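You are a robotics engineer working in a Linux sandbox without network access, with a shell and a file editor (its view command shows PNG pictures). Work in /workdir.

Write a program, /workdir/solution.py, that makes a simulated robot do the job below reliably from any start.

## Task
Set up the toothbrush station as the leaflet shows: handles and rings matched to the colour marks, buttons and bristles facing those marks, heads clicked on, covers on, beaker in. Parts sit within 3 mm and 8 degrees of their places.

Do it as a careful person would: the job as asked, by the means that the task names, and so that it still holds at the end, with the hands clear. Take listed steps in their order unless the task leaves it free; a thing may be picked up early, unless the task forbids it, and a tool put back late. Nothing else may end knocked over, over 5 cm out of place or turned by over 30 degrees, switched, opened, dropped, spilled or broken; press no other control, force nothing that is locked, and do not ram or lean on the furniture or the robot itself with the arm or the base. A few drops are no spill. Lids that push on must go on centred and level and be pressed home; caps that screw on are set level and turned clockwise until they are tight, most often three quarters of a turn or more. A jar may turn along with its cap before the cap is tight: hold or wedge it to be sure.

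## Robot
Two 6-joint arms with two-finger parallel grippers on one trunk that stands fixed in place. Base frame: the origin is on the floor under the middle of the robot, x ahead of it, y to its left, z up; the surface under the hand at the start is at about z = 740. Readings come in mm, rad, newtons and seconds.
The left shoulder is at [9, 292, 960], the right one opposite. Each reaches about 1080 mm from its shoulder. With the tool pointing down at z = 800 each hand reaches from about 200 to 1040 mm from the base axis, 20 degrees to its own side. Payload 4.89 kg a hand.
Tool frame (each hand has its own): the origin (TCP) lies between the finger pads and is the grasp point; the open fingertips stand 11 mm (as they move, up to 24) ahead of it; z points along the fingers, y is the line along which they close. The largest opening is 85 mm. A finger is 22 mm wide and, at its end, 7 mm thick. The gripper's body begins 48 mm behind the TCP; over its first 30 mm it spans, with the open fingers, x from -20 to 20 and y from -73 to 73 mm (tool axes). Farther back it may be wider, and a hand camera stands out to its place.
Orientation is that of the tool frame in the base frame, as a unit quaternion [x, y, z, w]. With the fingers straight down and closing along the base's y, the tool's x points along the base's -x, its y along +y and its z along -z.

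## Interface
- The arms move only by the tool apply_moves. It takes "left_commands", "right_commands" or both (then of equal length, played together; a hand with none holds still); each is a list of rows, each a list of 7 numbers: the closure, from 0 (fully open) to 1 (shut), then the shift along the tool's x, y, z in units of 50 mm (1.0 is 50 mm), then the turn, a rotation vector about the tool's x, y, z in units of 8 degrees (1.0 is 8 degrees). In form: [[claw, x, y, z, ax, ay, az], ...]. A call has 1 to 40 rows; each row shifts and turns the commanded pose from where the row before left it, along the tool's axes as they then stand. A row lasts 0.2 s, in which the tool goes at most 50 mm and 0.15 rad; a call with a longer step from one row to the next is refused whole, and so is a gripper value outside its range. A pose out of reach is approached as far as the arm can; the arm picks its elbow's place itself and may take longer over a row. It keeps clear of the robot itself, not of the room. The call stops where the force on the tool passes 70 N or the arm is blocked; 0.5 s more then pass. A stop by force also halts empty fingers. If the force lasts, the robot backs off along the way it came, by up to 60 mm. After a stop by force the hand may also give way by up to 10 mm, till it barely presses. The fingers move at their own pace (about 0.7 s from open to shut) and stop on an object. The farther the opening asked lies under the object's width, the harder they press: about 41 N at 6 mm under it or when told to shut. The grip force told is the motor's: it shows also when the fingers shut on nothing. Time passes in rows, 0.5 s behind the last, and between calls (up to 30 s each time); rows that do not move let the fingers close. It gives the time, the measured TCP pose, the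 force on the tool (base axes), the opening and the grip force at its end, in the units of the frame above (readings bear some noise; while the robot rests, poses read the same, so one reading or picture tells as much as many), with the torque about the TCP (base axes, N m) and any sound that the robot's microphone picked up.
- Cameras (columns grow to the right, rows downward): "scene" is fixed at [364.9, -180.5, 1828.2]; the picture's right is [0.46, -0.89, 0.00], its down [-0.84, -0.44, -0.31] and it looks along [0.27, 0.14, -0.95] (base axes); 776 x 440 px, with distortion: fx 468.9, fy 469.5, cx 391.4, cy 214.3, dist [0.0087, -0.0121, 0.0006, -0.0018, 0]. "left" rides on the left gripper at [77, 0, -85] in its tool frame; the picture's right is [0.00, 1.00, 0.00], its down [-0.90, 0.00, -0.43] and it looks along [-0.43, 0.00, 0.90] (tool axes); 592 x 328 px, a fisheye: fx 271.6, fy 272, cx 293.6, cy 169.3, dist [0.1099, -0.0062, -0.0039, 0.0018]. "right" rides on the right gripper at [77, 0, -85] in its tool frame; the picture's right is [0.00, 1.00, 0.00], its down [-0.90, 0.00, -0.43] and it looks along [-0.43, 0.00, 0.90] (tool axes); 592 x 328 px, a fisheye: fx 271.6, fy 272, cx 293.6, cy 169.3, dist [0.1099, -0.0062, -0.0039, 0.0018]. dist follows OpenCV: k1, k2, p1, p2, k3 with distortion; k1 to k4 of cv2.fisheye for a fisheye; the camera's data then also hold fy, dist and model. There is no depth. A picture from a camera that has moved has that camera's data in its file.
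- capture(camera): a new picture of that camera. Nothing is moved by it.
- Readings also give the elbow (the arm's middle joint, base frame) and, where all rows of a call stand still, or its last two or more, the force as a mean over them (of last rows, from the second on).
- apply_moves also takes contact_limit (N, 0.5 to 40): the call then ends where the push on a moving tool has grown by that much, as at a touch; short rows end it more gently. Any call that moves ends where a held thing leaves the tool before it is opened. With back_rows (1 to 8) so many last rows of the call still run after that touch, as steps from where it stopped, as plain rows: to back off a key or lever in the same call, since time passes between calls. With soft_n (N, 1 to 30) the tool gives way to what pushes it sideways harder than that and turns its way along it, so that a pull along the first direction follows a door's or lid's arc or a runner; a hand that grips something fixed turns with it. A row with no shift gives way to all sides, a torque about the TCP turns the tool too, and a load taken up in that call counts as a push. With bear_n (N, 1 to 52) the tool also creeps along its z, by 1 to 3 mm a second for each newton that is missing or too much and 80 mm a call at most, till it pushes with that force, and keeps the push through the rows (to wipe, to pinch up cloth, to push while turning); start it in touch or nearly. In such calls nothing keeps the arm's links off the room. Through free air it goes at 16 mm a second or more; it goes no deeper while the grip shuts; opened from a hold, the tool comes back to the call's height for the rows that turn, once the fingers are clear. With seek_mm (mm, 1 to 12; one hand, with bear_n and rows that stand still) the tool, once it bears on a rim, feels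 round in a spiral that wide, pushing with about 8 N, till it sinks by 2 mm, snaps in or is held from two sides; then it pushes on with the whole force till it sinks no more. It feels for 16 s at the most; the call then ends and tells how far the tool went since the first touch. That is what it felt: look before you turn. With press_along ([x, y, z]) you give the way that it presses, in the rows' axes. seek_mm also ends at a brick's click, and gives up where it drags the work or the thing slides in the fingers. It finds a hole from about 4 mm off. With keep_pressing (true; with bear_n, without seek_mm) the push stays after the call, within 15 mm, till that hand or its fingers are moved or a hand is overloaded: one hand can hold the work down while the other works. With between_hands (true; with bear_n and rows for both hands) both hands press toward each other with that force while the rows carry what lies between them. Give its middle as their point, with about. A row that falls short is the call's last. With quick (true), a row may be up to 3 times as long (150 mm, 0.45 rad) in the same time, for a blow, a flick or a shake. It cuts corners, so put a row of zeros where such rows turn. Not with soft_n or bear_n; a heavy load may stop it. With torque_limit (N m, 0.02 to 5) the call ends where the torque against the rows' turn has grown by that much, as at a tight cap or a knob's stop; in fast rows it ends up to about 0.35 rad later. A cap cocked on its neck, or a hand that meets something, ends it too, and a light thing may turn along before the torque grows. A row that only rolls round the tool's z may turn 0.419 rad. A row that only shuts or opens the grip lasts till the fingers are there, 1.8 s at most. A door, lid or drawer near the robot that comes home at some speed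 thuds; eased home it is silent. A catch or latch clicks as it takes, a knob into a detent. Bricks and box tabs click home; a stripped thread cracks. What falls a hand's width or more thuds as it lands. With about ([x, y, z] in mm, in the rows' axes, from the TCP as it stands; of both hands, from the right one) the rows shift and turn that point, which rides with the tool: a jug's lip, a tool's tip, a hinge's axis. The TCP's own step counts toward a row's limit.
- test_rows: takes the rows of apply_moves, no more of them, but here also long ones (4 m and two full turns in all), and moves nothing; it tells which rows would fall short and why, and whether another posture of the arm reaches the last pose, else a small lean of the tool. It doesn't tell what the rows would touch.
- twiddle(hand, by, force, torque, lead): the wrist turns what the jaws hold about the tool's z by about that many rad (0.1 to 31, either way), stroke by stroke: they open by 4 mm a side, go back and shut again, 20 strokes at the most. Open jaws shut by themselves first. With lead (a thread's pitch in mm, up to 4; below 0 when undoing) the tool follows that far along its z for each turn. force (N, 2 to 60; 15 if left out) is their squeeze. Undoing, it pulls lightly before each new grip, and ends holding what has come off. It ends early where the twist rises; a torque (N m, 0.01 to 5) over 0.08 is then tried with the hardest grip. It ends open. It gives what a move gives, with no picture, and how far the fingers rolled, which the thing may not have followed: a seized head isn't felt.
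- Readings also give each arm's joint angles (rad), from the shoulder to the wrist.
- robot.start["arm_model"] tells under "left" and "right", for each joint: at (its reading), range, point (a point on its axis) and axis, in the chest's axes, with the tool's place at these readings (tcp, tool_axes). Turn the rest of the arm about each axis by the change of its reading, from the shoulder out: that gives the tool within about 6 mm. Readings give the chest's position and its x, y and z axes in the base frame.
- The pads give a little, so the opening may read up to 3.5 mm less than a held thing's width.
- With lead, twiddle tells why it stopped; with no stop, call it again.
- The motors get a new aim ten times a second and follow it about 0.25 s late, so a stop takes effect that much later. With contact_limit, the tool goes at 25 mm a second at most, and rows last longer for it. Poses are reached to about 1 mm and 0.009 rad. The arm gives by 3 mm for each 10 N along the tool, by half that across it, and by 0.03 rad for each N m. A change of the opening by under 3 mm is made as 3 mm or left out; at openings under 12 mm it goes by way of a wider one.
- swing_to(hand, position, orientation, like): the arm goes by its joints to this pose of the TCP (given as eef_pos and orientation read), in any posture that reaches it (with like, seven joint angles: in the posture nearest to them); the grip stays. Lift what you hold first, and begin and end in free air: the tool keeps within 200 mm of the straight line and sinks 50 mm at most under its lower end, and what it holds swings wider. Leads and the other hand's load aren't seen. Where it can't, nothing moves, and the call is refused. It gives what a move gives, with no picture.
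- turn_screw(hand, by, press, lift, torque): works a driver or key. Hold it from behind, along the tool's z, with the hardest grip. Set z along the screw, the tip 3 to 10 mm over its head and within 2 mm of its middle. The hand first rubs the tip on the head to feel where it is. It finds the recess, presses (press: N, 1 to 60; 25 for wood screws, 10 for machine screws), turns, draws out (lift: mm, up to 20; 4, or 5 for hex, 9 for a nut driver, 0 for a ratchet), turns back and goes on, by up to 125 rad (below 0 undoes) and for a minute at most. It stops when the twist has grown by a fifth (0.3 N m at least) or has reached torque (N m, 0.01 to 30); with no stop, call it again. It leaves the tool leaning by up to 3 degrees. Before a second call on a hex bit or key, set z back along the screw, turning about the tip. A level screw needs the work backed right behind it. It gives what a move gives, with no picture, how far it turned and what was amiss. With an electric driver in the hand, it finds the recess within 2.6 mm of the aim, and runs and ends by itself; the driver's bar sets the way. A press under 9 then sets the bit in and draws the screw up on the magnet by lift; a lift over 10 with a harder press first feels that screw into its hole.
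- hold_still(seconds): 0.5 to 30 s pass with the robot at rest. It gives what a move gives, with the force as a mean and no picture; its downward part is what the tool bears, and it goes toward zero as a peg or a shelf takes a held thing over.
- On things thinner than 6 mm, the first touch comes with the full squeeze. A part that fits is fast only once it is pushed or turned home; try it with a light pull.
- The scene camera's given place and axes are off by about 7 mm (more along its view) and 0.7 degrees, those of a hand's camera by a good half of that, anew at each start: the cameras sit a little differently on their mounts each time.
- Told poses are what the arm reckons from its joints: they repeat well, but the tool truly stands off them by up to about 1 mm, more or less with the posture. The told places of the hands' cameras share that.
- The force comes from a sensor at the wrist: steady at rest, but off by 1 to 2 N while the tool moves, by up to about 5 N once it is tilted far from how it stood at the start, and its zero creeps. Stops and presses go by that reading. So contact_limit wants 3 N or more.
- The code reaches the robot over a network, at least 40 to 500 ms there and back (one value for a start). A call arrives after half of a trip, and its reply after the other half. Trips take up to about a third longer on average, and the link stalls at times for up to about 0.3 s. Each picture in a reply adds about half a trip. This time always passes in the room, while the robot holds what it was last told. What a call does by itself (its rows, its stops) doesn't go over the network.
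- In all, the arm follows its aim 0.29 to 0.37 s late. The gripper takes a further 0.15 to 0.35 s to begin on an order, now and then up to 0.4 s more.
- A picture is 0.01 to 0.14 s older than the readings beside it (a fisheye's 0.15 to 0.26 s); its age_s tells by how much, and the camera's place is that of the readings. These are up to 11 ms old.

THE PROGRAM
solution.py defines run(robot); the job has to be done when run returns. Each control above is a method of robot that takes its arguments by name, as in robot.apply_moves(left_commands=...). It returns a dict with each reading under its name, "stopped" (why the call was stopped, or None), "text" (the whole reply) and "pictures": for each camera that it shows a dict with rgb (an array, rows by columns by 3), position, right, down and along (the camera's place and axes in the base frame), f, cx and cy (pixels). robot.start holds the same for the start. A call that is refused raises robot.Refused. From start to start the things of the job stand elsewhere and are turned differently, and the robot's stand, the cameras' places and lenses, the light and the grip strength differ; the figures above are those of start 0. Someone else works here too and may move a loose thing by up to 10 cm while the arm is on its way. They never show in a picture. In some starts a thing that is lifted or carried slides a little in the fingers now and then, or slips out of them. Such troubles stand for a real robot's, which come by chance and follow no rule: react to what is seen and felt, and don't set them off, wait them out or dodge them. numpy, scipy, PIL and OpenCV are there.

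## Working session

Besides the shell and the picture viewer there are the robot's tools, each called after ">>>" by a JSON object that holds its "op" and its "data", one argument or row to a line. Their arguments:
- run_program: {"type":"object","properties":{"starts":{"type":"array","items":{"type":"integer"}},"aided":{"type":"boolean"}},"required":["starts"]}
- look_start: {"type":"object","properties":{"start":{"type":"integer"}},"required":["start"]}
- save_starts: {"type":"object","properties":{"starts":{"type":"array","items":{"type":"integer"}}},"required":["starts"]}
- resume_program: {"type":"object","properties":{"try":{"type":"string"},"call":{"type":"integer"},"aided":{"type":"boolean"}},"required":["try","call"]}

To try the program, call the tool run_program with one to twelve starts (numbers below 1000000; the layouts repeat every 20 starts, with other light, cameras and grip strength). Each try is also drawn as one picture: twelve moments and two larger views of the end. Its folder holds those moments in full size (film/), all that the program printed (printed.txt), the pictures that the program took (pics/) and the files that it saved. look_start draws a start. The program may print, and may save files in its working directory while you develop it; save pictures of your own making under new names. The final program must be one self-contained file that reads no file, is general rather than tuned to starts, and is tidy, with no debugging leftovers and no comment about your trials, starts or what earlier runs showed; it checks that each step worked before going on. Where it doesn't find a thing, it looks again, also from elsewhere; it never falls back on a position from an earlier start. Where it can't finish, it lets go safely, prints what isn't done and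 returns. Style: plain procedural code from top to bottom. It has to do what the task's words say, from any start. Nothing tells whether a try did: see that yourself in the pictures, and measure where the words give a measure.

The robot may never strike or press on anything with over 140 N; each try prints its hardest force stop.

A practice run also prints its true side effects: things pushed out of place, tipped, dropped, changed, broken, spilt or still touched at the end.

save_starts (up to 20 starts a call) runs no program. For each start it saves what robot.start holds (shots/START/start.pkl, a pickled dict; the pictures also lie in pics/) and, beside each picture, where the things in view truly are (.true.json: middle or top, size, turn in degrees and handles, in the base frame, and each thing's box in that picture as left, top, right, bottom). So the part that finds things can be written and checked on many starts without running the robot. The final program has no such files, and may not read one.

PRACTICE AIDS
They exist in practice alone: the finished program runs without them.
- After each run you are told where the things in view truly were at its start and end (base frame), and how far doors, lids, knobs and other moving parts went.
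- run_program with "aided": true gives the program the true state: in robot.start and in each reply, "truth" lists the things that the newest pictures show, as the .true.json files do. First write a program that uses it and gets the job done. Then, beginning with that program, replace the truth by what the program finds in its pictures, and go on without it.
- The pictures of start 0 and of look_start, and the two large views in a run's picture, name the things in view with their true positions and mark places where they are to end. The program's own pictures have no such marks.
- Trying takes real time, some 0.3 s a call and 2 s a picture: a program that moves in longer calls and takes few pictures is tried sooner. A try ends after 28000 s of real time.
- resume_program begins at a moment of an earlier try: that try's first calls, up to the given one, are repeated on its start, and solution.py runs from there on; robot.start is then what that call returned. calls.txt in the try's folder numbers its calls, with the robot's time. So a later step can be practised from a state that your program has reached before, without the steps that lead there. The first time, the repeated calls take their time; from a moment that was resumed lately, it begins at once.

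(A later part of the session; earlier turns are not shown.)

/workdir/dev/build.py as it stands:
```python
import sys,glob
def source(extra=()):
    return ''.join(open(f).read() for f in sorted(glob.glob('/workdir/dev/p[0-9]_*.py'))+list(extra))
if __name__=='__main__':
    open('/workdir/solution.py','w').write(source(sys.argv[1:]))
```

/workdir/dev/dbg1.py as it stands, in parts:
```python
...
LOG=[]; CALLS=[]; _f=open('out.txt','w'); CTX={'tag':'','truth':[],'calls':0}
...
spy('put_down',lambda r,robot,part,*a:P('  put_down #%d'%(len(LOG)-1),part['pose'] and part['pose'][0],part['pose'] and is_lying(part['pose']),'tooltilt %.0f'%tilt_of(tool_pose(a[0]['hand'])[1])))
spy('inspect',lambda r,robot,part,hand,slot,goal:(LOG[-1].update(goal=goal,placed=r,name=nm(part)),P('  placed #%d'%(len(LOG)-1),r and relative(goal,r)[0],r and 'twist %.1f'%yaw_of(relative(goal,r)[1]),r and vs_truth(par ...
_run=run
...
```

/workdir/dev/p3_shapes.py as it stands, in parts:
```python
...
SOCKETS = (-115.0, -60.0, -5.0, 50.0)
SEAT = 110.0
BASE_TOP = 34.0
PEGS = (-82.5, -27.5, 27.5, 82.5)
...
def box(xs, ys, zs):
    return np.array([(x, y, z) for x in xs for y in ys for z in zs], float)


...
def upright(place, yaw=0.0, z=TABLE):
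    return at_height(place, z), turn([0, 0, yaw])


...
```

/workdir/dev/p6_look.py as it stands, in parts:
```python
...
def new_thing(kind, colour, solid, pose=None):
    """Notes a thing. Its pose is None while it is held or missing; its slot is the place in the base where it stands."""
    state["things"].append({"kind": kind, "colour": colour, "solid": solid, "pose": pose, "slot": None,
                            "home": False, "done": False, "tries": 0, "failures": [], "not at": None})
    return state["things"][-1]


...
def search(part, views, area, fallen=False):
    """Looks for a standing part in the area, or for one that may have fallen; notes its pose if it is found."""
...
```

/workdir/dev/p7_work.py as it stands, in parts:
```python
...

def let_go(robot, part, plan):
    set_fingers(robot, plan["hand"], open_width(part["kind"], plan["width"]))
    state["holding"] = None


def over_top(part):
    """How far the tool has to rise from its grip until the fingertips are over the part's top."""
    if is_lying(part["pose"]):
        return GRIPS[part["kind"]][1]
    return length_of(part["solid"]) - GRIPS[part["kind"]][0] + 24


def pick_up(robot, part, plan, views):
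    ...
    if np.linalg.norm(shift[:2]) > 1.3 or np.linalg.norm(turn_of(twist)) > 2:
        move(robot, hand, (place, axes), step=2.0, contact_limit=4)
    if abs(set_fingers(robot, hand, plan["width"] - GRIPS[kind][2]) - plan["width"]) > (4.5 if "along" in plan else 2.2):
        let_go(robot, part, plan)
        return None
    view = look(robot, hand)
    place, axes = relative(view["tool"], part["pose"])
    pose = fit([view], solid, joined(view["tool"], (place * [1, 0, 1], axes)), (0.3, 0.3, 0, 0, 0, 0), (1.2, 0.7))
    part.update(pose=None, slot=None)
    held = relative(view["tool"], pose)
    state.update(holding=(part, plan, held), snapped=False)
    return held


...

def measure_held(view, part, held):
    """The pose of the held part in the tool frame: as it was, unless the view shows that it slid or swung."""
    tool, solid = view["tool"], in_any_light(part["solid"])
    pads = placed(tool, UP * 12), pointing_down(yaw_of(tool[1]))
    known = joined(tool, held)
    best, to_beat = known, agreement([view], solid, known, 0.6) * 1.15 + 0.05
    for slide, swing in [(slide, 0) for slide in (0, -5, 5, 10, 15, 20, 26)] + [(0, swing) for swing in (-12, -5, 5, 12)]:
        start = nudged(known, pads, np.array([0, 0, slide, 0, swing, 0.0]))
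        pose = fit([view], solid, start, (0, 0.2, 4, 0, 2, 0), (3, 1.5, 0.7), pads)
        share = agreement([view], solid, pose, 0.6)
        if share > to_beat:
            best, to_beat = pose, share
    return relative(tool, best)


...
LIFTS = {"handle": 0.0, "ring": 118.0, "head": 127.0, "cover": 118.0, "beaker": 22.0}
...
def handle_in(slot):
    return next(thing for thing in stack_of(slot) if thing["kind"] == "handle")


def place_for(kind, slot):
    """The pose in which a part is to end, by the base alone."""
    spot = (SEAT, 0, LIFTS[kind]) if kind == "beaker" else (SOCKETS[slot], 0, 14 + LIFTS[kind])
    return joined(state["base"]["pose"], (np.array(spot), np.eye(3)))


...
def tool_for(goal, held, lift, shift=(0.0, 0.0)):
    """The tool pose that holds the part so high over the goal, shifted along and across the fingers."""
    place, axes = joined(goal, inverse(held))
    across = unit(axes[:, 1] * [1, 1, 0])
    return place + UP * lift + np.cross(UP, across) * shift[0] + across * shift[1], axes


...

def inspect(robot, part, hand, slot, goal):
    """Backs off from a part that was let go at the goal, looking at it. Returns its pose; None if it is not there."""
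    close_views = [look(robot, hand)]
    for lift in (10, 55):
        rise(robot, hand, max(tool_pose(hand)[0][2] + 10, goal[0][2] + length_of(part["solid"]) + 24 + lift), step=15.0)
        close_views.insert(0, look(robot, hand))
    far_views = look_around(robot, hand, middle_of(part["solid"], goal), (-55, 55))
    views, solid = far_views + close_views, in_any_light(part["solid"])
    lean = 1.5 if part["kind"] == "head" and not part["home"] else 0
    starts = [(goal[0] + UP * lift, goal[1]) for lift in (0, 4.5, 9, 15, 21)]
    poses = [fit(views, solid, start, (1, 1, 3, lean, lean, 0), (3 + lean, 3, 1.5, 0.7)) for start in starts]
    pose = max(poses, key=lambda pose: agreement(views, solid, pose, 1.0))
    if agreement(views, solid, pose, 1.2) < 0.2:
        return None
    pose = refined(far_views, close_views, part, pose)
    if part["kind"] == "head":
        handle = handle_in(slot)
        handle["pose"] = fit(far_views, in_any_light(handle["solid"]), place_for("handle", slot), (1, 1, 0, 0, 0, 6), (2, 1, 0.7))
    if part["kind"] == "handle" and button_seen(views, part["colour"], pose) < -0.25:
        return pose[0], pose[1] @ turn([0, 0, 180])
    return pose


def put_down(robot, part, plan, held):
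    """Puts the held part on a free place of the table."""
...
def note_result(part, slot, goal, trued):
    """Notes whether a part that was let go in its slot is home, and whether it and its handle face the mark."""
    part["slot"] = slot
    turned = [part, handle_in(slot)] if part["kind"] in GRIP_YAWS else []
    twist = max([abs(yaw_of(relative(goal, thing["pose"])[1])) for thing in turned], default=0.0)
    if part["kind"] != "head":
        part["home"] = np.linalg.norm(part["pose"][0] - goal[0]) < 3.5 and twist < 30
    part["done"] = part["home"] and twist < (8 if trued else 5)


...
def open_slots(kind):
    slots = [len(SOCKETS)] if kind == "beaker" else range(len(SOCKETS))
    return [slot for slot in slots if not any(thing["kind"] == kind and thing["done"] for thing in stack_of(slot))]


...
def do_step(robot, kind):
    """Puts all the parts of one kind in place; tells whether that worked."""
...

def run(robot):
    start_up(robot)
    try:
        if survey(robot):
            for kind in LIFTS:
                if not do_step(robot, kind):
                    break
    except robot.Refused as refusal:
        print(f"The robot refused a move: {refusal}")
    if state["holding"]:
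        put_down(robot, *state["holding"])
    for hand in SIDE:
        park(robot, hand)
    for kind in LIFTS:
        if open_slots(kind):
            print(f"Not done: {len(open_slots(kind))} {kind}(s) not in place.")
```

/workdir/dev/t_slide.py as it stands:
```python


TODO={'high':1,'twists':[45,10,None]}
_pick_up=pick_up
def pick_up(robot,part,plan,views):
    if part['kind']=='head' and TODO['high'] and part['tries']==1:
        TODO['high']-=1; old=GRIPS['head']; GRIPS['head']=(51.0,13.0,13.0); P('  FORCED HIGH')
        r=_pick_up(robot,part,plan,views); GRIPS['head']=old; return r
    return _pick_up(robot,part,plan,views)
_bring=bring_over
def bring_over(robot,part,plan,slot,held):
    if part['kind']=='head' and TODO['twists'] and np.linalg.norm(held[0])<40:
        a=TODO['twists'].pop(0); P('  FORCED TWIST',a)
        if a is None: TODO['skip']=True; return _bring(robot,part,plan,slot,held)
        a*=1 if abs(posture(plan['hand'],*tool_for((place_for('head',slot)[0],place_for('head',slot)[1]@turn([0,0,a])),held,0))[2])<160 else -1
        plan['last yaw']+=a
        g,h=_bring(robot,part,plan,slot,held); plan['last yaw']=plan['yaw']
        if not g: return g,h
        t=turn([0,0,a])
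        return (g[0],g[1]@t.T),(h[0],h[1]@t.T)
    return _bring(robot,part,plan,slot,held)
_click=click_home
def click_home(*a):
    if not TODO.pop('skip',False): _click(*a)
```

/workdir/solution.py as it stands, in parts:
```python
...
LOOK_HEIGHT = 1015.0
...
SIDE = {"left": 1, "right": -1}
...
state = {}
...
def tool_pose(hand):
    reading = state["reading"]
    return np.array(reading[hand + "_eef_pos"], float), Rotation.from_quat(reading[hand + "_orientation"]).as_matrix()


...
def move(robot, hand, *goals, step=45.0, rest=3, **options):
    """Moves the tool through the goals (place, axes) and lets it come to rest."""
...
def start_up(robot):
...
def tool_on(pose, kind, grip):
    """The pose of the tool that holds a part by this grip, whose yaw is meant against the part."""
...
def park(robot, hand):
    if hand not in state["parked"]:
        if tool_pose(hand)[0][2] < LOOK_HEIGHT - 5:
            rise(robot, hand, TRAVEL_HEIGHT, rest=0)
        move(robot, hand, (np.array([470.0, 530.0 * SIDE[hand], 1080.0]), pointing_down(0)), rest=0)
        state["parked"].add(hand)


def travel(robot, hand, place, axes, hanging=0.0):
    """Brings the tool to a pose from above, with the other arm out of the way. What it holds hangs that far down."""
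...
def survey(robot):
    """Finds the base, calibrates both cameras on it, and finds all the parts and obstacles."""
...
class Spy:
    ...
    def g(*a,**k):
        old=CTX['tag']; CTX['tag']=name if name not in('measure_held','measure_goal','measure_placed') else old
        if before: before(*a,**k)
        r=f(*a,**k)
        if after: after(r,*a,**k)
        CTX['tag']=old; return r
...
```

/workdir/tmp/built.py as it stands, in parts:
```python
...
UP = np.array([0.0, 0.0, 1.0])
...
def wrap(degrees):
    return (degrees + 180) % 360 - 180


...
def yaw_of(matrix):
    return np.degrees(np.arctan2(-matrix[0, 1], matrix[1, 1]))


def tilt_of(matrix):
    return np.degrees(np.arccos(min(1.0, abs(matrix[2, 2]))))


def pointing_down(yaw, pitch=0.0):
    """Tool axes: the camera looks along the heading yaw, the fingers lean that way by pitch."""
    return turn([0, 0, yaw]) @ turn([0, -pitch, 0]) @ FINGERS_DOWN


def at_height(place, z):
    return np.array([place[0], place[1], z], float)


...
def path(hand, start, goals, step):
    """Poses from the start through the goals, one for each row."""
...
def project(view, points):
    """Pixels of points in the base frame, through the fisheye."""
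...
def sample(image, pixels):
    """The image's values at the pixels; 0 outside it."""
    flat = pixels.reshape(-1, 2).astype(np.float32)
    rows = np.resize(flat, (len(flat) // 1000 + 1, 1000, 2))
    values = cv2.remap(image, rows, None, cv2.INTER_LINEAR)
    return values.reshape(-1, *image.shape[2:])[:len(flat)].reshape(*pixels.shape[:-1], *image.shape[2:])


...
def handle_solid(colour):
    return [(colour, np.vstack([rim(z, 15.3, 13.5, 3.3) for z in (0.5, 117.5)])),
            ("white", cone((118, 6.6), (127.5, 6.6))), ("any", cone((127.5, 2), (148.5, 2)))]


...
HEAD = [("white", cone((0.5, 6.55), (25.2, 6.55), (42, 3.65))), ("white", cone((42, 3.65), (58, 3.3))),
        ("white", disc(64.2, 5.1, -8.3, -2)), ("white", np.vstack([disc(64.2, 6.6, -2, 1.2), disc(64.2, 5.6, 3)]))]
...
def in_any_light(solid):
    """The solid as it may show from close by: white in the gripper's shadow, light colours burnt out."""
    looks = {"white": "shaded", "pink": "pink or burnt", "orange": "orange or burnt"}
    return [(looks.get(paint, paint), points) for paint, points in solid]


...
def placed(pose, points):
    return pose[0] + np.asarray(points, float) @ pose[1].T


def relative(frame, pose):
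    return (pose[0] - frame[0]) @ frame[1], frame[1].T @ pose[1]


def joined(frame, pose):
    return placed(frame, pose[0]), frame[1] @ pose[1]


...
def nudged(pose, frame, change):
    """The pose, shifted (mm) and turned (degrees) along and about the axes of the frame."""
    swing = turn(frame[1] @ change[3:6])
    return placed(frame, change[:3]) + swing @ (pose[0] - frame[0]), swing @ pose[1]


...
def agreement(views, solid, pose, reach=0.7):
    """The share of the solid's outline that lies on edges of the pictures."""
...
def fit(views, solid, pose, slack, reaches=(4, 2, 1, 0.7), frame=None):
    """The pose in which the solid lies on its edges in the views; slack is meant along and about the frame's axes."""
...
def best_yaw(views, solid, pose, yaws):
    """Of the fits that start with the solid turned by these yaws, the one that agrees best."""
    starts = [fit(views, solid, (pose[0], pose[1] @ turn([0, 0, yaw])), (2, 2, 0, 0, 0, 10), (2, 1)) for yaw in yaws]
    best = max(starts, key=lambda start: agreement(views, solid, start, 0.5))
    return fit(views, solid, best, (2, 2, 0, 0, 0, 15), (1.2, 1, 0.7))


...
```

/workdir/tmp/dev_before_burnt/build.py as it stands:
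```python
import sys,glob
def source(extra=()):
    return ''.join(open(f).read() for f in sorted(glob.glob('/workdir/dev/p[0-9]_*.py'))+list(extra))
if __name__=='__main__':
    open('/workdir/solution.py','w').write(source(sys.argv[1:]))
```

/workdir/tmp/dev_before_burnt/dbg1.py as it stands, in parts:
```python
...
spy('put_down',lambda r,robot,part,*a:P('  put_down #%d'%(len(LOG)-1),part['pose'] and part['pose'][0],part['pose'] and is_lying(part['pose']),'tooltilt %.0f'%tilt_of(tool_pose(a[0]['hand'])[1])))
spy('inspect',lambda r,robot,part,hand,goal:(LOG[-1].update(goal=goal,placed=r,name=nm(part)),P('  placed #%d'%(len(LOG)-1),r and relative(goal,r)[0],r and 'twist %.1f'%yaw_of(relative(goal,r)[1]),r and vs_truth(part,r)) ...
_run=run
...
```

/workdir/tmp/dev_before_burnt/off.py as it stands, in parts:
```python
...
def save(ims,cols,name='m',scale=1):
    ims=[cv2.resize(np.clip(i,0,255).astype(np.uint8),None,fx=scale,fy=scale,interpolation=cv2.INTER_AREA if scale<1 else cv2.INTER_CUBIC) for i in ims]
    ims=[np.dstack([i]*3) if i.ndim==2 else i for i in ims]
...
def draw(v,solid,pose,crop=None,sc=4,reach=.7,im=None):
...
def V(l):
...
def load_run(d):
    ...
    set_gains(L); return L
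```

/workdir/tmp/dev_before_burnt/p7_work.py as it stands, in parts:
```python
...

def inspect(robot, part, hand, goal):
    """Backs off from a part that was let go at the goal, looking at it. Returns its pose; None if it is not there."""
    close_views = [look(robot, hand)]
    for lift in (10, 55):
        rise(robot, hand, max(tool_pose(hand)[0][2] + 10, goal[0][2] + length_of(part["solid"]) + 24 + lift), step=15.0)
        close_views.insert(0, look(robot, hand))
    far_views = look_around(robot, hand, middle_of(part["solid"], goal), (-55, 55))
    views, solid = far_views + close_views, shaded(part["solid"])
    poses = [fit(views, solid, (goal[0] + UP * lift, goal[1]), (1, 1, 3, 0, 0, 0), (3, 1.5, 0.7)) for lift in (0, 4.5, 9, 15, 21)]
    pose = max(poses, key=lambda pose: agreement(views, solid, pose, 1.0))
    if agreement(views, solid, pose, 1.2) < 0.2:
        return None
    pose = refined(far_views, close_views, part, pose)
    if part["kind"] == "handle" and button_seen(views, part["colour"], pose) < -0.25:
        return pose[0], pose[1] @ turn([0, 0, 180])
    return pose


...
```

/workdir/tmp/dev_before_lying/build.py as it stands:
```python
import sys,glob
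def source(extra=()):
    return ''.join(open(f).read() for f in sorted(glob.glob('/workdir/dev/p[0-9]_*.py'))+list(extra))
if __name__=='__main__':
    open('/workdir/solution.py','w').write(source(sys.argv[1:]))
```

```bash
cd /workdir && grep -B4 -A22 "FORCED TWIST 10" runs/028_start57/out.txt | sed 's/  */ /g; s/\[ /[/g' | cut -c1-150 | head -26; cat > tmp/g7.py <<'E'
exec(open('/workdir/dev/off.py').read())
E=[]
for r in ('028_start56','028_start57','028_start58','028_start59'):
    L=load_run(r)
    for i in [i for i,l in enumerate(L) if l.get('name')=='head']:
        goal=L[i]['goal']; far=[V(L[i-1]),V(L[i])]; cl=[V(L[k]) for k in (i-2,i-3,i-4)]
        H=[t for k in range(i-1,i+1) for t in L[k]['truth'] or [] if 'handle' in t['name'] and np.linalg.norm(np.array(t['centre'])[:2]-goal[0][:2])<8]
        if not H: continue
        S=in_any_light(handle_solid(H[-1]['name'].split()[0])); foot=(at_height(goal[0],754),goal[1]); tr=wrap(H[-1]['yaw']-yaw_of(goal[1]))
        S2=[(S[0][0],np.maximum(S[0][1],[-99,-99,30]))]
        ps=[fit(far,S,foot,(1,1,0,0,0,6),(2,1,.7)),best_yaw(far,S,foot,(-8,0,8)),best_yaw(far+cl,S,foot,(-8,0,8)),best_yaw(far+cl,S2,foot,(-8,0,8)),best_yaw(cl,S2,foot,(-8,0,8))]
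        E.append([tr]+[yaw_of(relative(goal,p)[1])-tr for p in ps])
E=np.array(E); print(E[abs(E[:,0])>6].round(1)); print(len(E),np.sqrt((E[:,1:]**2).mean(0)),abs(E[:,1:]).max(0))
E
python3 tmp/g7.py
```

```text
 -> True home True
== install head slot 1 call 433 t 864.90 [560. -318.8 748. ] right 
 check #188 3 err[1.1 0.4 0. ] yaw-4 ag 0.53 
 pick #192 [0.2 -0.6 32.2] w 12.70 43.90 err[1.7 -0.1 0. ] yaw+1 [158, 158, 0] clear 8.90
 FORCED TWIST 10
 goal [0.8 -0.4 0. ] base err[1.3 0.4 0. ] yaw+1
 held #196 [1. -0.6 47. ] moved [0.8 0. 14.8] [0. 1.3 0. ] ag 0.55 err[-1.4 -0.9 15.4] yaw-10 tilt 1 w 12.70
 held #197 [1. -0.6 47. ] moved [-0. -0. 0.] [0. -0. 0.] ag 0.53 err[-1.3 -0.7 15.1] yaw-10 tilt 0 w 12.70
 held #198 [1. -0.6 47. ] moved [-0. -0. -0.] [-0. 0. -0.] ag 0.51 err[-1. -1.3 14.9] yaw-10 tilt 0 w 12.70
 held #199 [1. -0.6 47. ] moved [-0. -0. 0.] [0. -0. 0.] ag 0.48 err[-0.7 -1.1 15.6] yaw-10 truetilt2 tilt 0 w 12.70
 held #200 [1. -0.6 47. ] moved [-0. -0. 0.] [0. 0. -0.] ag 0.48 err[-0.5 -0.4 15.3] yaw-10 tilt 0 w 12.70
 held #201 [1. -0.6 47. ] moved [0. 0. 0.] [-0. 0. 0.] ag 0.54 err[-0.7 -0.6 14.9] yaw-10 tilt 0 w 12.70
 lowered #201 True 7.16 pecks 6
 press 28 False F 28.40 z 935.10
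 press 35 False F 35.50 z 934.80
 !! call 482 t 976.20 click_home [703.6 7.9 935. ] F [0. 0.4 -0.3] w 28.00 thud
 placed #206 [-1.1 0.2 -0.2] twist 2.9 htw -5.0
 -> False home False
== install head slot 1 call 498 t 1000.80 [702.3 11.3 880.8] left 
 check #209 3 err[0.4 0.6 0.6] truetilt90 ag 0.75 
 pick #212 None w 27.60 0.20 None [0, 20, 10] clear -35.63
 -> False home False
== install head slot 1 call 512 t 1038.20 [521.7 -422.3 748. ] right 
 check #215 3 ag 0.54 
 pick #219 [-0.2 0.4 31.1] w 13.20 43.80 [22, 22, 0] clear 8.90
 FORCED TWIST None
[[ -9.1   2.4   1.2   0.5  -0.6  -1.2]
 [ -9.5   5.2   3.2   2.    3.4   6.1]
 [ -7.5   2.5   1.7   1.1   1.1   0.9]
 [ -6.4   0.8  -0.5   1.6   1.1   2.3]
 [ 10.   -5.2  -2.3  -3.3  -7.4 -12.6]
 [ -8.6   1.1  -5.    0.9   1.3   7.5]]
27 [2.85 3.19 3.13 3.86 9.26] [ 5.54  6.72  6.77  7.36 17.95]
```

```bash
cd /workdir && cat > tmp/g8.py <<'E'
exec(open('/workdir/dev/off.py').read())
L=load_run('028_start57'); ims=[]
for i in (195,196):
    l=L[i]; v=V(l); S=in_any_light(HEAD)
    for h in (L[195]['held'],L[196]['held']):
        p=joined(v['tool'],h); print(i,agreement([v],S,p,.6)); ims.append(draw(v,S,p,crop=70,sc=2))
save(ims,4)
E
python3 tmp/g8.py
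```

```text
195 0.4885007881460826
195 0.46384288646301436
196 0.43334934343488535
196 0.5495923589755235
```

View /workdir/tmp/m.png

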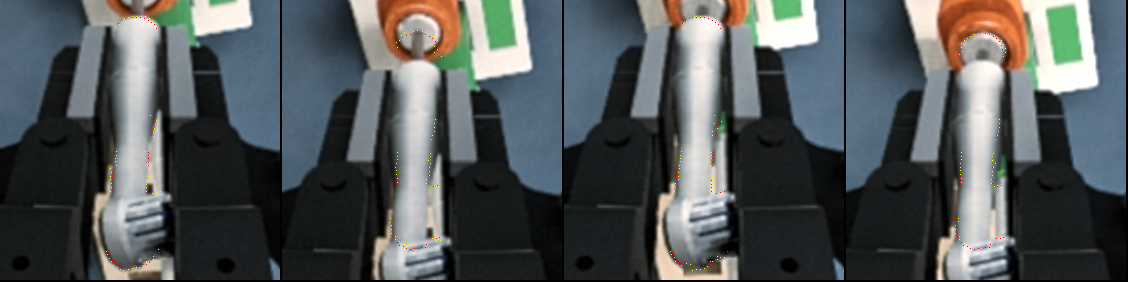

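```bash
cd /workdir && cat > tmp/g9.py <<'E'
exec(open('/workdir/dev/off.py').read())
import os
def scores(v,S,p):
    a=agreement([v],S,p,.6)
    return [a,agreement([v],HEAD,p,.6),agreement([v],S[2:],p,.6),agreement([v],HEAD[2:],p,.6)]
def ncc(v,u,held):
    pts=placed(held,np.array([(x,y,64.2+z) for x in np.arange(-5,5.1,1) for y in np.arange(-8,2.1,.5) for z in (0,4)]))
    px=project(v,placed(v['tool'],pts)); a,b=(sample(w['rgb'],px).mean(1) for w in (v,u)); k=sample(v['free'],px)>.99
    return np.corrcoef(a[k],b[k])[0,1] if k.sum()>30 else np.nan
R=[]
for r in sorted(os.listdir('runs')):
    if r[:3] not in ('026','028') or not os.path.exists(f'runs/{r}/log.pkl'): continue
    L=load_run(r); last=None
    for i,l in enumerate(L):
        if l.get('part')!='head': continue
        v=V(l); b=l['before']
        if l['tag']!='pick_up' and 28<np.linalg.norm(b[0])<36 and last is not None and tilt_of(v['tool'][1])<35:
            S=in_any_light(HEAD); tool=v['tool']; pads=placed(tool,UP*12),pointing_down(yaw_of(tool[1])); known=joined(tool,b)
            alts=[fit([v],S,nudged(known,pads,np.array([0,0,s,0,0,0.])),(0,.2,4,0,2,0),(3,1.5,.7),pads) for s in (10,15,20,26)]
            alts=[p for p in alts if abs(p[0][2]-known[0][2])>5]
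            if alts: R.append((r[4:],i,scores(v,S,known),np.max([scores(v,S,p) for p in alts],0),ncc(v,last,b),np.linalg.norm(last['tool'][0]-tool[0])<60))
        last=v
pickle.dump(R,open('tmp/held.pkl','wb'))
K=np.array([r[2] for r in R]); A=np.array([r[3] for r in R]); N=np.array([r[4] for r in R]); near=np.array([r[5] for r in R]); print(len(R))
for k in range(4):
    m=A[:,k]-(K[:,k]*1.15+.05); o=np.argsort(-m)[:5]; print(k,'known pct',np.percentile(K[:,k],[2,50]),'margin',[(R[j][0][5:],R[j][1],round(float(m[j]),2)) for j in o])
print('ncc near',np.nanpercentile(N[near],[0,2,10,50]),np.isnan(N).sum(),'far',np.nanpercentile(N[~near],[0,2,10,50]),[(r[0],r[1],round(r[4],2)) for r in R if (r[0],r[1]) in(('start49',157),('start57',196))])
E
python3 tmp/g9.py
```

```text
199
0 known pct [0.35 0.58] margin [('49', 157, 0.07), ('57', 196, 0.01), ('51', 246, -0.02), ('51', 247, -0.05), ('51', 262, -0.06)]
1 known pct [0.04 0.15] margin [('51', 214, 0.22), ('52', 207, 0.21), ('1008', 208, 0.21), ('54', 160, 0.2), ('49', 216, 0.19)]
2 known pct [0.22 0.38] margin [('56', 201, 0.09), ('59', 201, 0.07), ('59', 173, 0.05), ('55', 189, 0.03), ('51', 213, 0.02)]
3 known pct [0.01 0.13] margin [('57', 168, 0.12), ('49', 157, 0.11), ('49', 213, 0.1), ('49', 200, 0.09), ('49', 215, 0.09)]
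ncc near [0.89 0.91 0.94 0.99] 4 far [-0.26  0.4   0.6   0.91] [('start49', 157, np.float64(-0.26)), ('start57', 196, np.float64(0.94))]
```

```bash
cd /workdir && python3 - <<'E'
import re
f='dev/p7_work.py'
def sub(a,b):
    s=open(f).read(); assert s.count(a)==1,(a,s.count(a)); open(f,'w').write(s.replace(a,b))
def func(name,text):
    s=open(f).read(); m=re.search(r'(?ms)^def %s\(.*?(?=^\n\n)'%name,s); open(f,'w').write(s[:m.start()]+text+s[m.end():])
func('measure_held','''def bristles_stayed(view, earlier, held):
    """Whether two views show the bristles of a held head alike, which means that it has not moved in the hand."""
    pixels = project(view, placed(joined(view["tool"], held), box(range(-5, 6), np.arange(-8, 2.1, 0.5), (64, 68))))
    pixels = pixels[sample(view["free"], pixels) > 0.99]
    return len(pixels) > 30 and np.corrcoef([sample(one["rgb"], pixels).mean(axis=1) for one in (view, earlier)])[0, 1] > 0.7


def measure_held(view, part, held):
    """The pose of the held part in the tool frame: as it was, unless the view shows that it slid or swung."""
    tool, solid = view["tool"], in_any_light(part["solid"])
    pads = placed(tool, UP * 12), pointing_down(yaw_of(tool[1]))
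    known = joined(tool, held)
    slips = [(slide, 0) for slide in (0, -5, 5, 10, 15, 20, 26)] + [(0, swing) for swing in (-12, -5, 5, 12)]
    if part["kind"] == "head" and bristles_stayed(view, part["last view"], held):
        slips = [(0, 0)]
    part["last view"] = view
    best, to_beat = known, agreement([view], solid, known, 0.6) * 1.15 + 0.05
    for slide, swing in slips:
        start = nudged(known, pads, np.array([0, 0, slide, 0, swing, 0.0]))
        pose = fit([view], solid, start, (0, 0.2, 4, 0, 2, 0), (3, 1.5, 0.7), pads)
        share = agreement([view], solid, pose, 0.6)
        if share > to_beat:
            best, to_beat = pose, share
    return relative(tool, best)
''')
sub('''    part.update(pose=None, slot=None)
''','''    part.update({"pose": None, "slot": None, "last view": view})
''')
func('true_up','''def twist_of(pose):
    """How far a handle or a head in this pose is turned from facing its mark."""
    return yaw_of(relative(state["base"]["pose"], pose)[1])


def true_up(robot, part, hand, slot, held):
    """Turns a gripped part in its place to face its mark.

    A head takes its handle along as far as the socket allows, so once it is home, the two share the error.
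    """
    pose = joined(tool_pose(hand), held)
    swing = -twist_of(pose)
    if part["kind"] == "head":
        handle = handle_in(slot)
        if part["home"]:
            swing = (swing - twist_of(handle["pose"])) / 2
        twist = np.clip(twist_of(handle["pose"]) + swing, -SOCKET_PLAY, SOCKET_PLAY)
        handle["pose"] = joined(place_for("handle", slot), upright((0, 0), twist, 0))
    move(robot, hand, tool_for(upright(pose[0], yaw_of(pose[1]) + swing, pose[0][2]), held, 0))
''')
sub('''    if part["kind"] == "head":
        handle = handle_in(slot)
        handle["pose"] = fit(far_views, in_any_light(handle["solid"]), place_for("handle", slot), (1, 1, 0, 0, 0, 6), (2, 1, 0.7))
''','')
sub('def inspect(robot, part, hand, slot, goal):','def inspect(robot, part, hand, goal):')
sub('inspect(robot, part, hand, slot, goal)\n','inspect(robot, part, hand, goal)\n')
sub('abs(yaw_of(relative(goal, thing["pose"])[1]))','abs(twist_of(thing["pose"]))')
f='dev/p3_shapes.py'
sub('SEAT = 110.0\n','SOCKET_PLAY = 9.5\nSEAT = 110.0\n')
f='dev/p6_look.py'
sub('"failures": [], "not at": None}','"failures": [],\n                            "not at": None, "last view": None}')
f='dev/dbg1.py'
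sub("lambda r,robot,part,hand,slot,goal:(LOG","lambda r,robot,part,hand,goal:(LOG")
sub(",'htw %.1f'%yaw_of(relative(goal,handle_in(slot)['pose'])[1]) if part['kind']=='head' else '')))",")))")
E
python3 dev/build.py dev/dbg1.py dev/t_slide.py && python3 -c "import ast;ast.parse(open('solution.py').read())"; grep -A12 "call 498" runs/028_start57/out.txt | head -3 | cut -c1-140; grep -A40 "FORCED TWIST None" runs/028_start57/out.txt | grep "install\|pick\|look_again" | sed 's/  */ /g; s/\[ /[/g' | cut -c1-130
```

```text
== install head slot 1 call 498 t 1000.80 [702.3  11.3 880.8] left 
  check #209 3 err[0.4 0.6 0.6] truetilt90 ag 0.75 
  pick #212 None w 27.60 0.20 None [0, 20, 10] clear -35.63
== install head slot 3 call 550 t 1112.20 [440.1 -224.2 739.5] left 
 pick #235 [19.3 -0.1 19.2] w 13.20 43.70 err[-0.5 0.1 1.8] truetilt90 [0, 0, 19] clear 39.17
== install head slot 2 call 572 t 1163.70 [415. -241.1 746.8] left LYING
 pick #243 [5.8 0.3 35.1] w 13.60 43.50 err[0.4 0.7 0.3] truetilt90 [0, -46, 19] clear 23.26
== install head slot 3 call 593 t 1218.00 [440.1 -216. 739.5] left 
 pick #251 [-0.6 0.5 32.5] w 12.70 43.50 err[-0.9 0.5 0. ] yaw-0 [158, 158, 0] clear 30.17
== install head slot 2 call 633 t 1295.40 [813.7 -115.9 748.7] right LYING
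 pick #267 [18.8 -0.2 19.6] w 13.20 43.60 err[-0.4 -0.3 2.4] truetilt90 [0, 0, 19] clear -10.44
== install head slot 2 call 654 t 1350.60 [485.3 -186.1 746.8] right LYING
 pick #275 [5. -0.1 34.3] w 12.70 43.70 err[1.3 1. 2.3] truetilt90 [0, -44, 19] clear 24.82
== install head slot 1 call 675 t 1399.70 [701. 11.2 896.5] left 
 pick #283 [-0.5 -0. 32.5] w 12.70 44.00 [22, 22, 0] clear 24.04
```

```bash
cd /workdir && python3 - <<'E'
import re
f='dev/p7_work.py'
def sub(a,b):
    s=open(f).read(); assert s.count(a)==1,(a,s.count(a)); open(f,'w').write(s.replace(a,b))
sub('''    let_go(robot, part, plan)
    for lift in (over_top(part) + 55, over_top(part) + 10, 0):
        place, axes = tool_on(part["pose"], kind, plan)
        if not close_views:
            stopped = travel(robot, hand, place + UP * lift, axes)
        else:
''','''    let_go(robot, part, plan)
    tight = plan["clearance"] < 2
    if tight:
        place, axes = tool_on(part["pose"], kind, plan)
        travel(robot, hand, at_height(place, LOOK_HEIGHT), axes)
    for lift in (over_top(part) + 55, over_top(part) + 10, 0):
        place, axes = tool_on(part["pose"], kind, plan)
        if not close_views and not tight:
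            stopped = travel(robot, hand, place + UP * lift, axes)
        else:
''')
s=open(f).read(); i=s.index('def run(robot):')
open(f,'w').write(s[:i]+'''def set_up_station(robot):
    if survey(robot):
        for kind in LIFTS:
            if not do_step(robot, kind):
                return


def clear_hands(robot):
    if state["holding"]:
        put_down(robot, *state["holding"])
    for hand in SIDE:
        park(robot, hand)


def run(robot):
    start_up(robot)
    for stage in (set_up_station, clear_hands):
        try:
            stage(robot)
        except robot.Refused as refusal:
            print(f"The robot refused a move: {refusal}")
    for kind in LIFTS:
        if open_slots(kind):
            print(f"Not done: {len(open_slots(kind))} {kind}(s) not in place.")
''')
E
cat > tmp/ends.py <<'E'
E
python3 dev/build.py dev/dbg1.py dev/t_slide.py && python3 -c "import ast;ast.parse(open('solution.py').read())"
```

```text
(no output)
```

>>> {"op": "run_program", "data": {
  "starts": [57,59,60],
  "aided": true
}}

```text
start 57: the program ran to its end; ended at 1717 s after 889 calls; force stops 0; side effects: none; picture: runs/029_start57/film.png
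truly, at the start (base frame, mm): charging base middle [708.0, -49.0, 757.0], turned -84.0 degrees; green brush handle middle [601.0, 392.0, 814.0], turned -47.0 degrees; green ring middle [828.0, 357.0, 744.0], turned 165.0 degrees; clear brush cover middle [818.0, -264.0, 782.0], turned -168.0 degrees; orange brush handle middle [868.0, 207.0, 814.0], turned 47.0 degrees; orange ring middle [844.0, -50.0, 744.0], turned -42.0 degrees; clear brush cover middle [611.0, -160.0, 782.0], turned -153.0 degrees; purple brush handle middle [601.0, 243.0, 814.0], turned -16.0 degrees; purple ring middle [885.0, 312.0, 744.0], turned -35.0 degrees; clear brush cover middle [814.0, -139.0, 782.0], turned 121.0 degrees; pink brush handle middle [858.0, 57.0, 814.0], turned -30.0 degrees; pink ring middle [654.0, 216.0, 744.0], turned -126.0 degrees; clear brush cover middle [706.0, -347.0, 782.0], turned -121.0 degrees; teal rinse beaker middle [546.0, -18.0, 781.0], turned 102.0 degrees; brush head middle [579.0, -265.0, 783.0], turned -85.0 degrees; brush head middle [560.0, -316.0, 783.0], turned -150.0 degrees
truly, at the end (base frame, mm): charging base middle [708.0, -49.0, 757.0], turned -84.0 degrees; green brush handle middle [695.0, 65.0, 828.0], turned -90.0 degrees; green ring middle [696.0, 65.0, 876.0], turned 74.0 degrees; clear brush cover middle [708.0, -43.0, 914.0], turned 109.0 degrees; orange brush handle middle [701.0, 11.0, 828.0], turned -86.0 degrees; orange ring middle [701.0, 11.0, 876.0], turned -126.0 degrees; clear brush cover middle [714.0, -99.0, 914.0], turned 123.0 degrees; purple brush handle middle [708.0, -43.0, 828.0], turned -83.0 degrees; purple ring middle [708.0, -43.0, 876.0], turned -118.0 degrees; clear brush cover middle [701.0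, 11.0, 914.0], turned 22.0 degrees; pink brush handle middle [714.0, -98.0, 828.0], turned -84.0 degrees; pink ring middle [714.0, -99.0, 876.0], turned 152.0 degrees; clear brush cover middle [696.0, 65.0, 914.0], turned 155.0 degrees; teal rinse beaker middle [720.0, -157.0, 803.0], turned -161.0 degrees; brush head middle [713.0, -98.0, 916.0], turned -84.0 degrees; brush head middle [700.0, 11.0, 916.0], turned -79.0 degrees

start 59: the program ran to its end; ended at 1877 s after 836 calls; force stops 0; side effects: none; picture: runs/029_start59/film.png
truly, at the start (base frame, mm): charging base middle [547.0, 93.0, 757.0], turned -1.0 degrees; green brush handle middle [616.0, 286.0, 814.0], turned 6.0 degrees; green ring middle [543.0, 229.0, 744.0], turned 122.0 degrees; clear brush cover middle [814.0, -269.0, 782.0], turned 82.0 degrees; orange brush handle middle [713.0, 262.0, 814.0], turned 120.0 degrees; orange ring middle [621.0, 542.0, 744.0], turned 88.0 degrees; clear brush cover middle [850.0, -164.0, 782.0], turned -68.0 degrees; purple brush handle middle [749.0, 188.0, 814.0], turned 25.0 degrees; purple ring middle [845.0, 405.0, 744.0], turned 88.0 degrees; clear brush cover middle [698.0, -3.0, 782.0], turned -29.0 degrees; pink brush handle middle [626.0, 395.0, 814.0], turned 48.0 degrees; pink ring middle [660.0, 184.0, 744.0], turned -119.0 degrees; clear brush cover middle [667.0, -77.0, 782.0], turned 163.0 degrees; teal rinse beaker middle [795.0, 1.0, 781.0], turned 145.0 degrees; brush head middle [715.0, -143.0, 783.0], turned -75.0 degrees; brush head middle [706.0, -197.0, 783.0], turned -140.0 degrees
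truly, at the end (base frame, mm): charging base middle [547.0, 93.0, 757.0], turned -1.0 degrees; green brush handle middle [433.0, 97.0, 828.0], turned -7.0 degrees; green ring middle [433.0, 96.0, 876.0], turned 110.0 degrees; clear brush cover middle [543.0, 94.0, 914.0], turned 81.0 degrees; orange brush handle middle [487.0, 95.0, 828.0], turned -7.0 degrees; orange ring middle [487.0, 95.0, 876.0], turned 80.0 degrees; clear brush cover middle [597.0, 92.0, 914.0], turned -70.0 degrees; purple brush handle middle [543.0, 94.0, 828.0], turned 1.0 degrees; purple ring middle [543.0, 94.0, 876.0], turned 90.0 degrees; clear brush cover middle [433.0, 96.0, 914.0], turned -18.0 degrees; pink brush handle middle [598.0, 92.0, 828.0], turned -2.0 degrees; pink ring middle [597.0, 92.0, 876.0], turned 150.0 degrees; clear brush cover middle [486.0, 95.0, 914.0], turned 162.0 degrees; teal rinse beaker middle [658.0, 91.0, 803.0], turned -4.0 degrees; brush head middle [433.0, 96.0, 916.0], turned 3.0 degrees; brush head middle [598.0, 92.0, 916.0], turned -1.0 degrees

start 60: the program ran to its end; ended at 1644 s after 856 calls; force stops 0; side effects: none; picture: runs/029_start60/film.png
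truly, at the start (base frame, mm): charging base middle [552.0, -123.0, 757.0], turned -37.0 degrees; green brush handle middle [609.0, 42.0, 814.0], turned 41.0 degrees; green ring middle [526.0, 142.0, 744.0], turned -73.0 degrees; clear brush cover middle [760.0, -373.0, 782.0], turned -142.0 degrees; orange brush handle middle [695.0, 406.0, 814.0], turned -121.0 degrees; orange ring middle [606.0, 449.0, 744.0], turned 129.0 degrees; clear brush cover middle [729.0, -421.0, 782.0], turned -94.0 degrees; purple brush handle middle [538.0, 92.0, 814.0], turned -80.0 degrees; purple ring middle [666.0, 52.0, 744.0], turned -85.0 degrees; clear brush cover middle [750.0, -154.0, 782.0], turned -67.0 degrees; pink brush handle middle [842.0, -69.0, 814.0], turned -14.0 degrees; pink ring middle [767.0, 167.0, 744.0], turned 62.0 degrees; clear brush cover middle [823.0, -432.0, 782.0], turned 92.0 degrees; teal rinse beaker middle [751.0, -258.0, 781.0], turned 98.0 degrees; brush head middle [642.0, -307.0, 783.0], turned -69.0 degrees; brush head middle [638.0, -361.0, 783.0], turned -134.0 degrees
truly, at the end (base frame, mm): charging base middle [552.0, -123.0, 757.0], turned -37.0 degrees; green brush handle middle [461.0, -53.0, 828.0], turned -42.0 degrees; green ring middle [460.0, -53.0, 876.0], turned -119.0 degrees; clear brush cover middle [460.0, -53.0, 914.0], turned 151.0 degrees; orange brush handle middle [504.0, -87.0, 828.0], turned -43.0 degrees; orange ring middle [504.0, -87.0, 876.0], turned 41.0 degrees; clear brush cover middle [548.0, -119.0, 914.0], turned -131.0 degrees; purple brush handle middle [548.0, -120.0, 828.0], turned -36.0 degrees; purple ring middle [548.0, -119.0, 876.0], turned -122.0 degrees; clear brush cover middle [592.0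, -153.0, 914.0], turned -104.0 degrees; pink brush handle middle [592.0, -153.0, 828.0], turned -37.0 degrees; pink ring middle [592.0, -153.0, 876.0], turned 22.0 degrees; clear brush cover middle [504.0, -87.0, 914.0], turned 55.0 degrees; teal rinse beaker middle [640.0, -190.0, 803.0], turned -119.0 degrees; brush head middle [503.0, -88.0, 916.0], turned -30.0 degrees; brush head middle [548.0, -120.0, 916.0], turned -38.0 degrees
```

```bash
cd /workdir && python3 dev/build.py && cat > tmp/lint.py <<'E'
import ast,re,builtins
s=open('/workdir/solution.py').read(); t=ast.parse(s)
top={n.name for n in t.body if isinstance(n,ast.FunctionDef)}|{x.id for n in t.body if isinstance(n,ast.Assign) for x in n.targets}|{(a.asname or a.name) for n in t.body if isinstance(n,(ast.Import,ast.ImportFrom)) for a in n.names}
loads=[n.id for n in ast.walk(t) if isinstance(n,ast.Name) and isinstance(n.ctx,ast.Load)]
print('unused top',[n for n in top if n not in loads])
for f in t.body:
    if isinstance(f,ast.FunctionDef):
        args=[a.arg for g in ast.walk(f) if isinstance(g,(ast.FunctionDef,ast.Lambda)) for a in g.args.args+[x for x in (g.args.vararg,g.args.kwarg) if x]]
        st={n.id for n in ast.walk(f) if isinstance(n,ast.Name) and isinstance(n.ctx,ast.Store)}|set(args)|{g.name for g in ast.walk(f) if isinstance(g,ast.FunctionDef) and g is not f}|{g.name for g in ast.walk(f) if isinstance(g,ast.ExceptHandler)}
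        ld={n.id for n in ast.walk(f) if isinstance(n,ast.Name) and isinstance(n.ctx,ast.Load)}
        u=[x for x in st if x not in ld and x!='_']; und=[x for x in ld if x not in st and x not in top and not hasattr(builtins,x)]; sh=[x for x in st if x in top]
        if u or und or sh: print(f.name,'unused',u,'undefined',und,'shadows',sh)
L=s.split('\n'); print(len(L),'lines; >120:',sum(len(l)>120 for l in L),'>130:',sum(len(l)>130 for l in L))
E
python3 tmp/lint.py; awk 'length>120{print FILENAME":"FNR":"length}' dev/p*.py | sed 's/dev\///; s/_[a-z]*.py//' | paste -sd' '
```

```text
unused top []
move unused [] undefined ['rest', 'step'] shadows []
silhouette unused [] undefined [] shadows ['run']
merit_of unused [] undefined [] shadows ['rise']
plan_move unused [] undefined [] shadows ['rise']
1576 lines; >120: 33 >130: 6
p1:147:127 p2:51:132 p2:82:125 p2:87:129 p3:53:135 p3:59:125 p3:139:125 p3:175:121 p4:38:121 p4:115:127 p4:125:123 p4:145:121 p4:148:126 p4:184:142 p4:188:127 p4:207:124 p5:67:125 p5:88:128 p5:153:133 p5:202:128 p6:59:121 p6:115:131 p6:235:121 p7:42:121 p7:62:125 p7:92:129 p7:110:121 p7:114:135 p7:132:121 p7:146:124 p7:177:122 p7:191:130 p7:196:126
```

```bash
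cd /workdir && cp -r dev tmp/dev_before_tidy && awk 'length>120{print substr(FILENAME,5,2)":"FNR": "$0}' dev/p*.py
```

```text
p1:147:             rows.append([closure(hand), *(axes.T @ (next_place - place) / 50 / count).tolist(), *(swing / 8 / count).tolist()])
p2:51:     return [np.array([(x, side * b, c) for x in (-half, half) for b, c in corners]) for half, corners in blocks for side in (-1, 1)]
p2:82:         hue, saturation, value = cv2.split(cv2.cvtColor(cv2.GaussianBlur(view["rgb"], (0, 0), 0.6) / 255, cv2.COLOR_RGB2HSV))
p2:87:                           * np.clip(0.5 + (saturation - least) / min(0.16, 0.8 * least), 0, 1) * np.clip(value * 25 - 0.8, 0, 1))
p3:53: COVER = [("clear", cone((0, 12.9), (79, 12.9))), ("white", cone((78.6, 13.25), (83.1, 13.25), (85.3, 11.7))), ("any", rim(85.3, 11.7))]
p3:59:     return {"handle": handle_solid(colour), "ring": ring_solid(colour), "head": HEAD, "cover": COVER, "beaker": BEAKER}[kind]
p3:139:         here, ahead = (np.stack([np.interp(at, run, column) for column in points.T], 1) for at in (stations, stations + 0.1))
p3:175:         is_peak = (slope >= np.roll(slope, 1, axis=1)) & (slope >= np.roll(slope, -1, axis=1)) & (abs(steps) <= span + 1)
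p4:38:     """The poses in which a pattern scores best. score_of gets the x and y of a patch of cells in the pattern's frame."""
p4:115:     score = np.mean([contrast(from_above(views, paint, grid, ground + height), inside, outside) for height in heights], axis=0)
p4:125: # For each kind as it lies: the length and width of what shows its paint, and the turns about its axis that look different.
p4:145:     ends = [joined(frame, joined((np.zeros(3), turn([0, 0, yaw])), ([(length_of(solid) - length) / 2, 0, 0], np.eye(3))))
p4:148:     best = max(poses, key=lambda pose: agreement(views, solid, pose, 1.0) + (cap_seen(views, pose) if kind == "cover" else 0))
p4:184:     """Well over 0 if the views show a handle's white button and bar on its front, or its back blank; under 0 if it is the other way round."""
p4:188:         pixels = project(view, placed(pose, [[(x, -14 * side, z) for x in (-9.5, 0, 9.5)] for z in (30, 46, 56, 71, 86, 102)]))
p4:207:             slope = ndimage.gaussian_filter(grey, 1.5, order=(1, 0)) + 1j * ndimage.gaussian_filter(grey, 1.5, order=(0, 1))
p5:67:         from_things = ndimage.map_coordinates(field, (points - at_height(grid[0, 0], TABLE)).T / 3.0, order=1, cval=50.0) - 1
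p5:88: # For each kind: how high over its foot the TCP holds it, its width there, and how far under that the fingers are told to close.
p5:153:                 total = merit + last_merit - abs(pitch) * (0.3 if kind == "ring" else 0.15) - abs(np.sin(np.radians(last_yaw))) * 1.5
p5:202:             rests.append((sum(merit_of(hand, tool, 45, room(hand, tool, plan["width"] + 15)) for tool in tools) - detour, pose))
p6:59:     """Notes a thing. Its pose is None while it is held or missing; its slot is the place in the base where it stands."""
p6:115:     pose = fit_lying(near, solid, pose, (3, 1.5, 1)) if is_lying(pose) else fit(near, solid, pose, (3, 3, 0, 0, 0, 0), (3, 1.5, 1))
p6:235:     if not (in_doubt and search(part, views, area_around(target, 130), fallen=True) or follow(part, views, fallen=True)):
p7:42:     if abs(set_fingers(robot, hand, plan["width"] - GRIPS[kind][2]) - plan["width"]) > (4.5 if "along" in plan else 2.2):
p7:62:     return len(pixels) > 30 and np.corrcoef([sample(one["rgb"], pixels).mean(axis=1) for one in (view, earlier)])[0, 1] > 0.7
p7:92: SEARCH = np.array([(0, 0), (1, 0), (-1, 0), (0, 1), (0, -1), (2, 0), (-2, 0), (1, 1), (-1, -1), (1, -1), (-1, 1), (0, 0)], float)
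p7:110:     """The pose in which a part is to end, from close views of the handle that takes it, which may lean in its socket."""
p7:114:     solid = [(paint, points + UP * LIFTS[thing["kind"]]) for thing in stack_of(slot) for paint, points in in_any_light(thing["solid"])]
p7:132:     """Carries the part to just over its place. Returns that place, if all went well, and the part's pose in the hand."""
p7:146:             move(robot, hand, tool_for(goal, held, ENTRY[kind] + (30 if len(views) == 1 else 7)), step=5.0, contact_limit=5)
p7:177:     """Tells whether the part could be lowered into its fit. A cover has to pass the bristles first, and then the ring."""
p7:191:         play(robot, hand, [[closure(hand), 0, 0, 0, 0, 0, 0]] * 10, bear_n=force, press_along=(-UP @ tool_pose(hand)[1]).tolist())
p7:196:     """Pushes a head down its shaft until it snaps: by its stem, and if that is not enough, with the fingertips on its top."""
```

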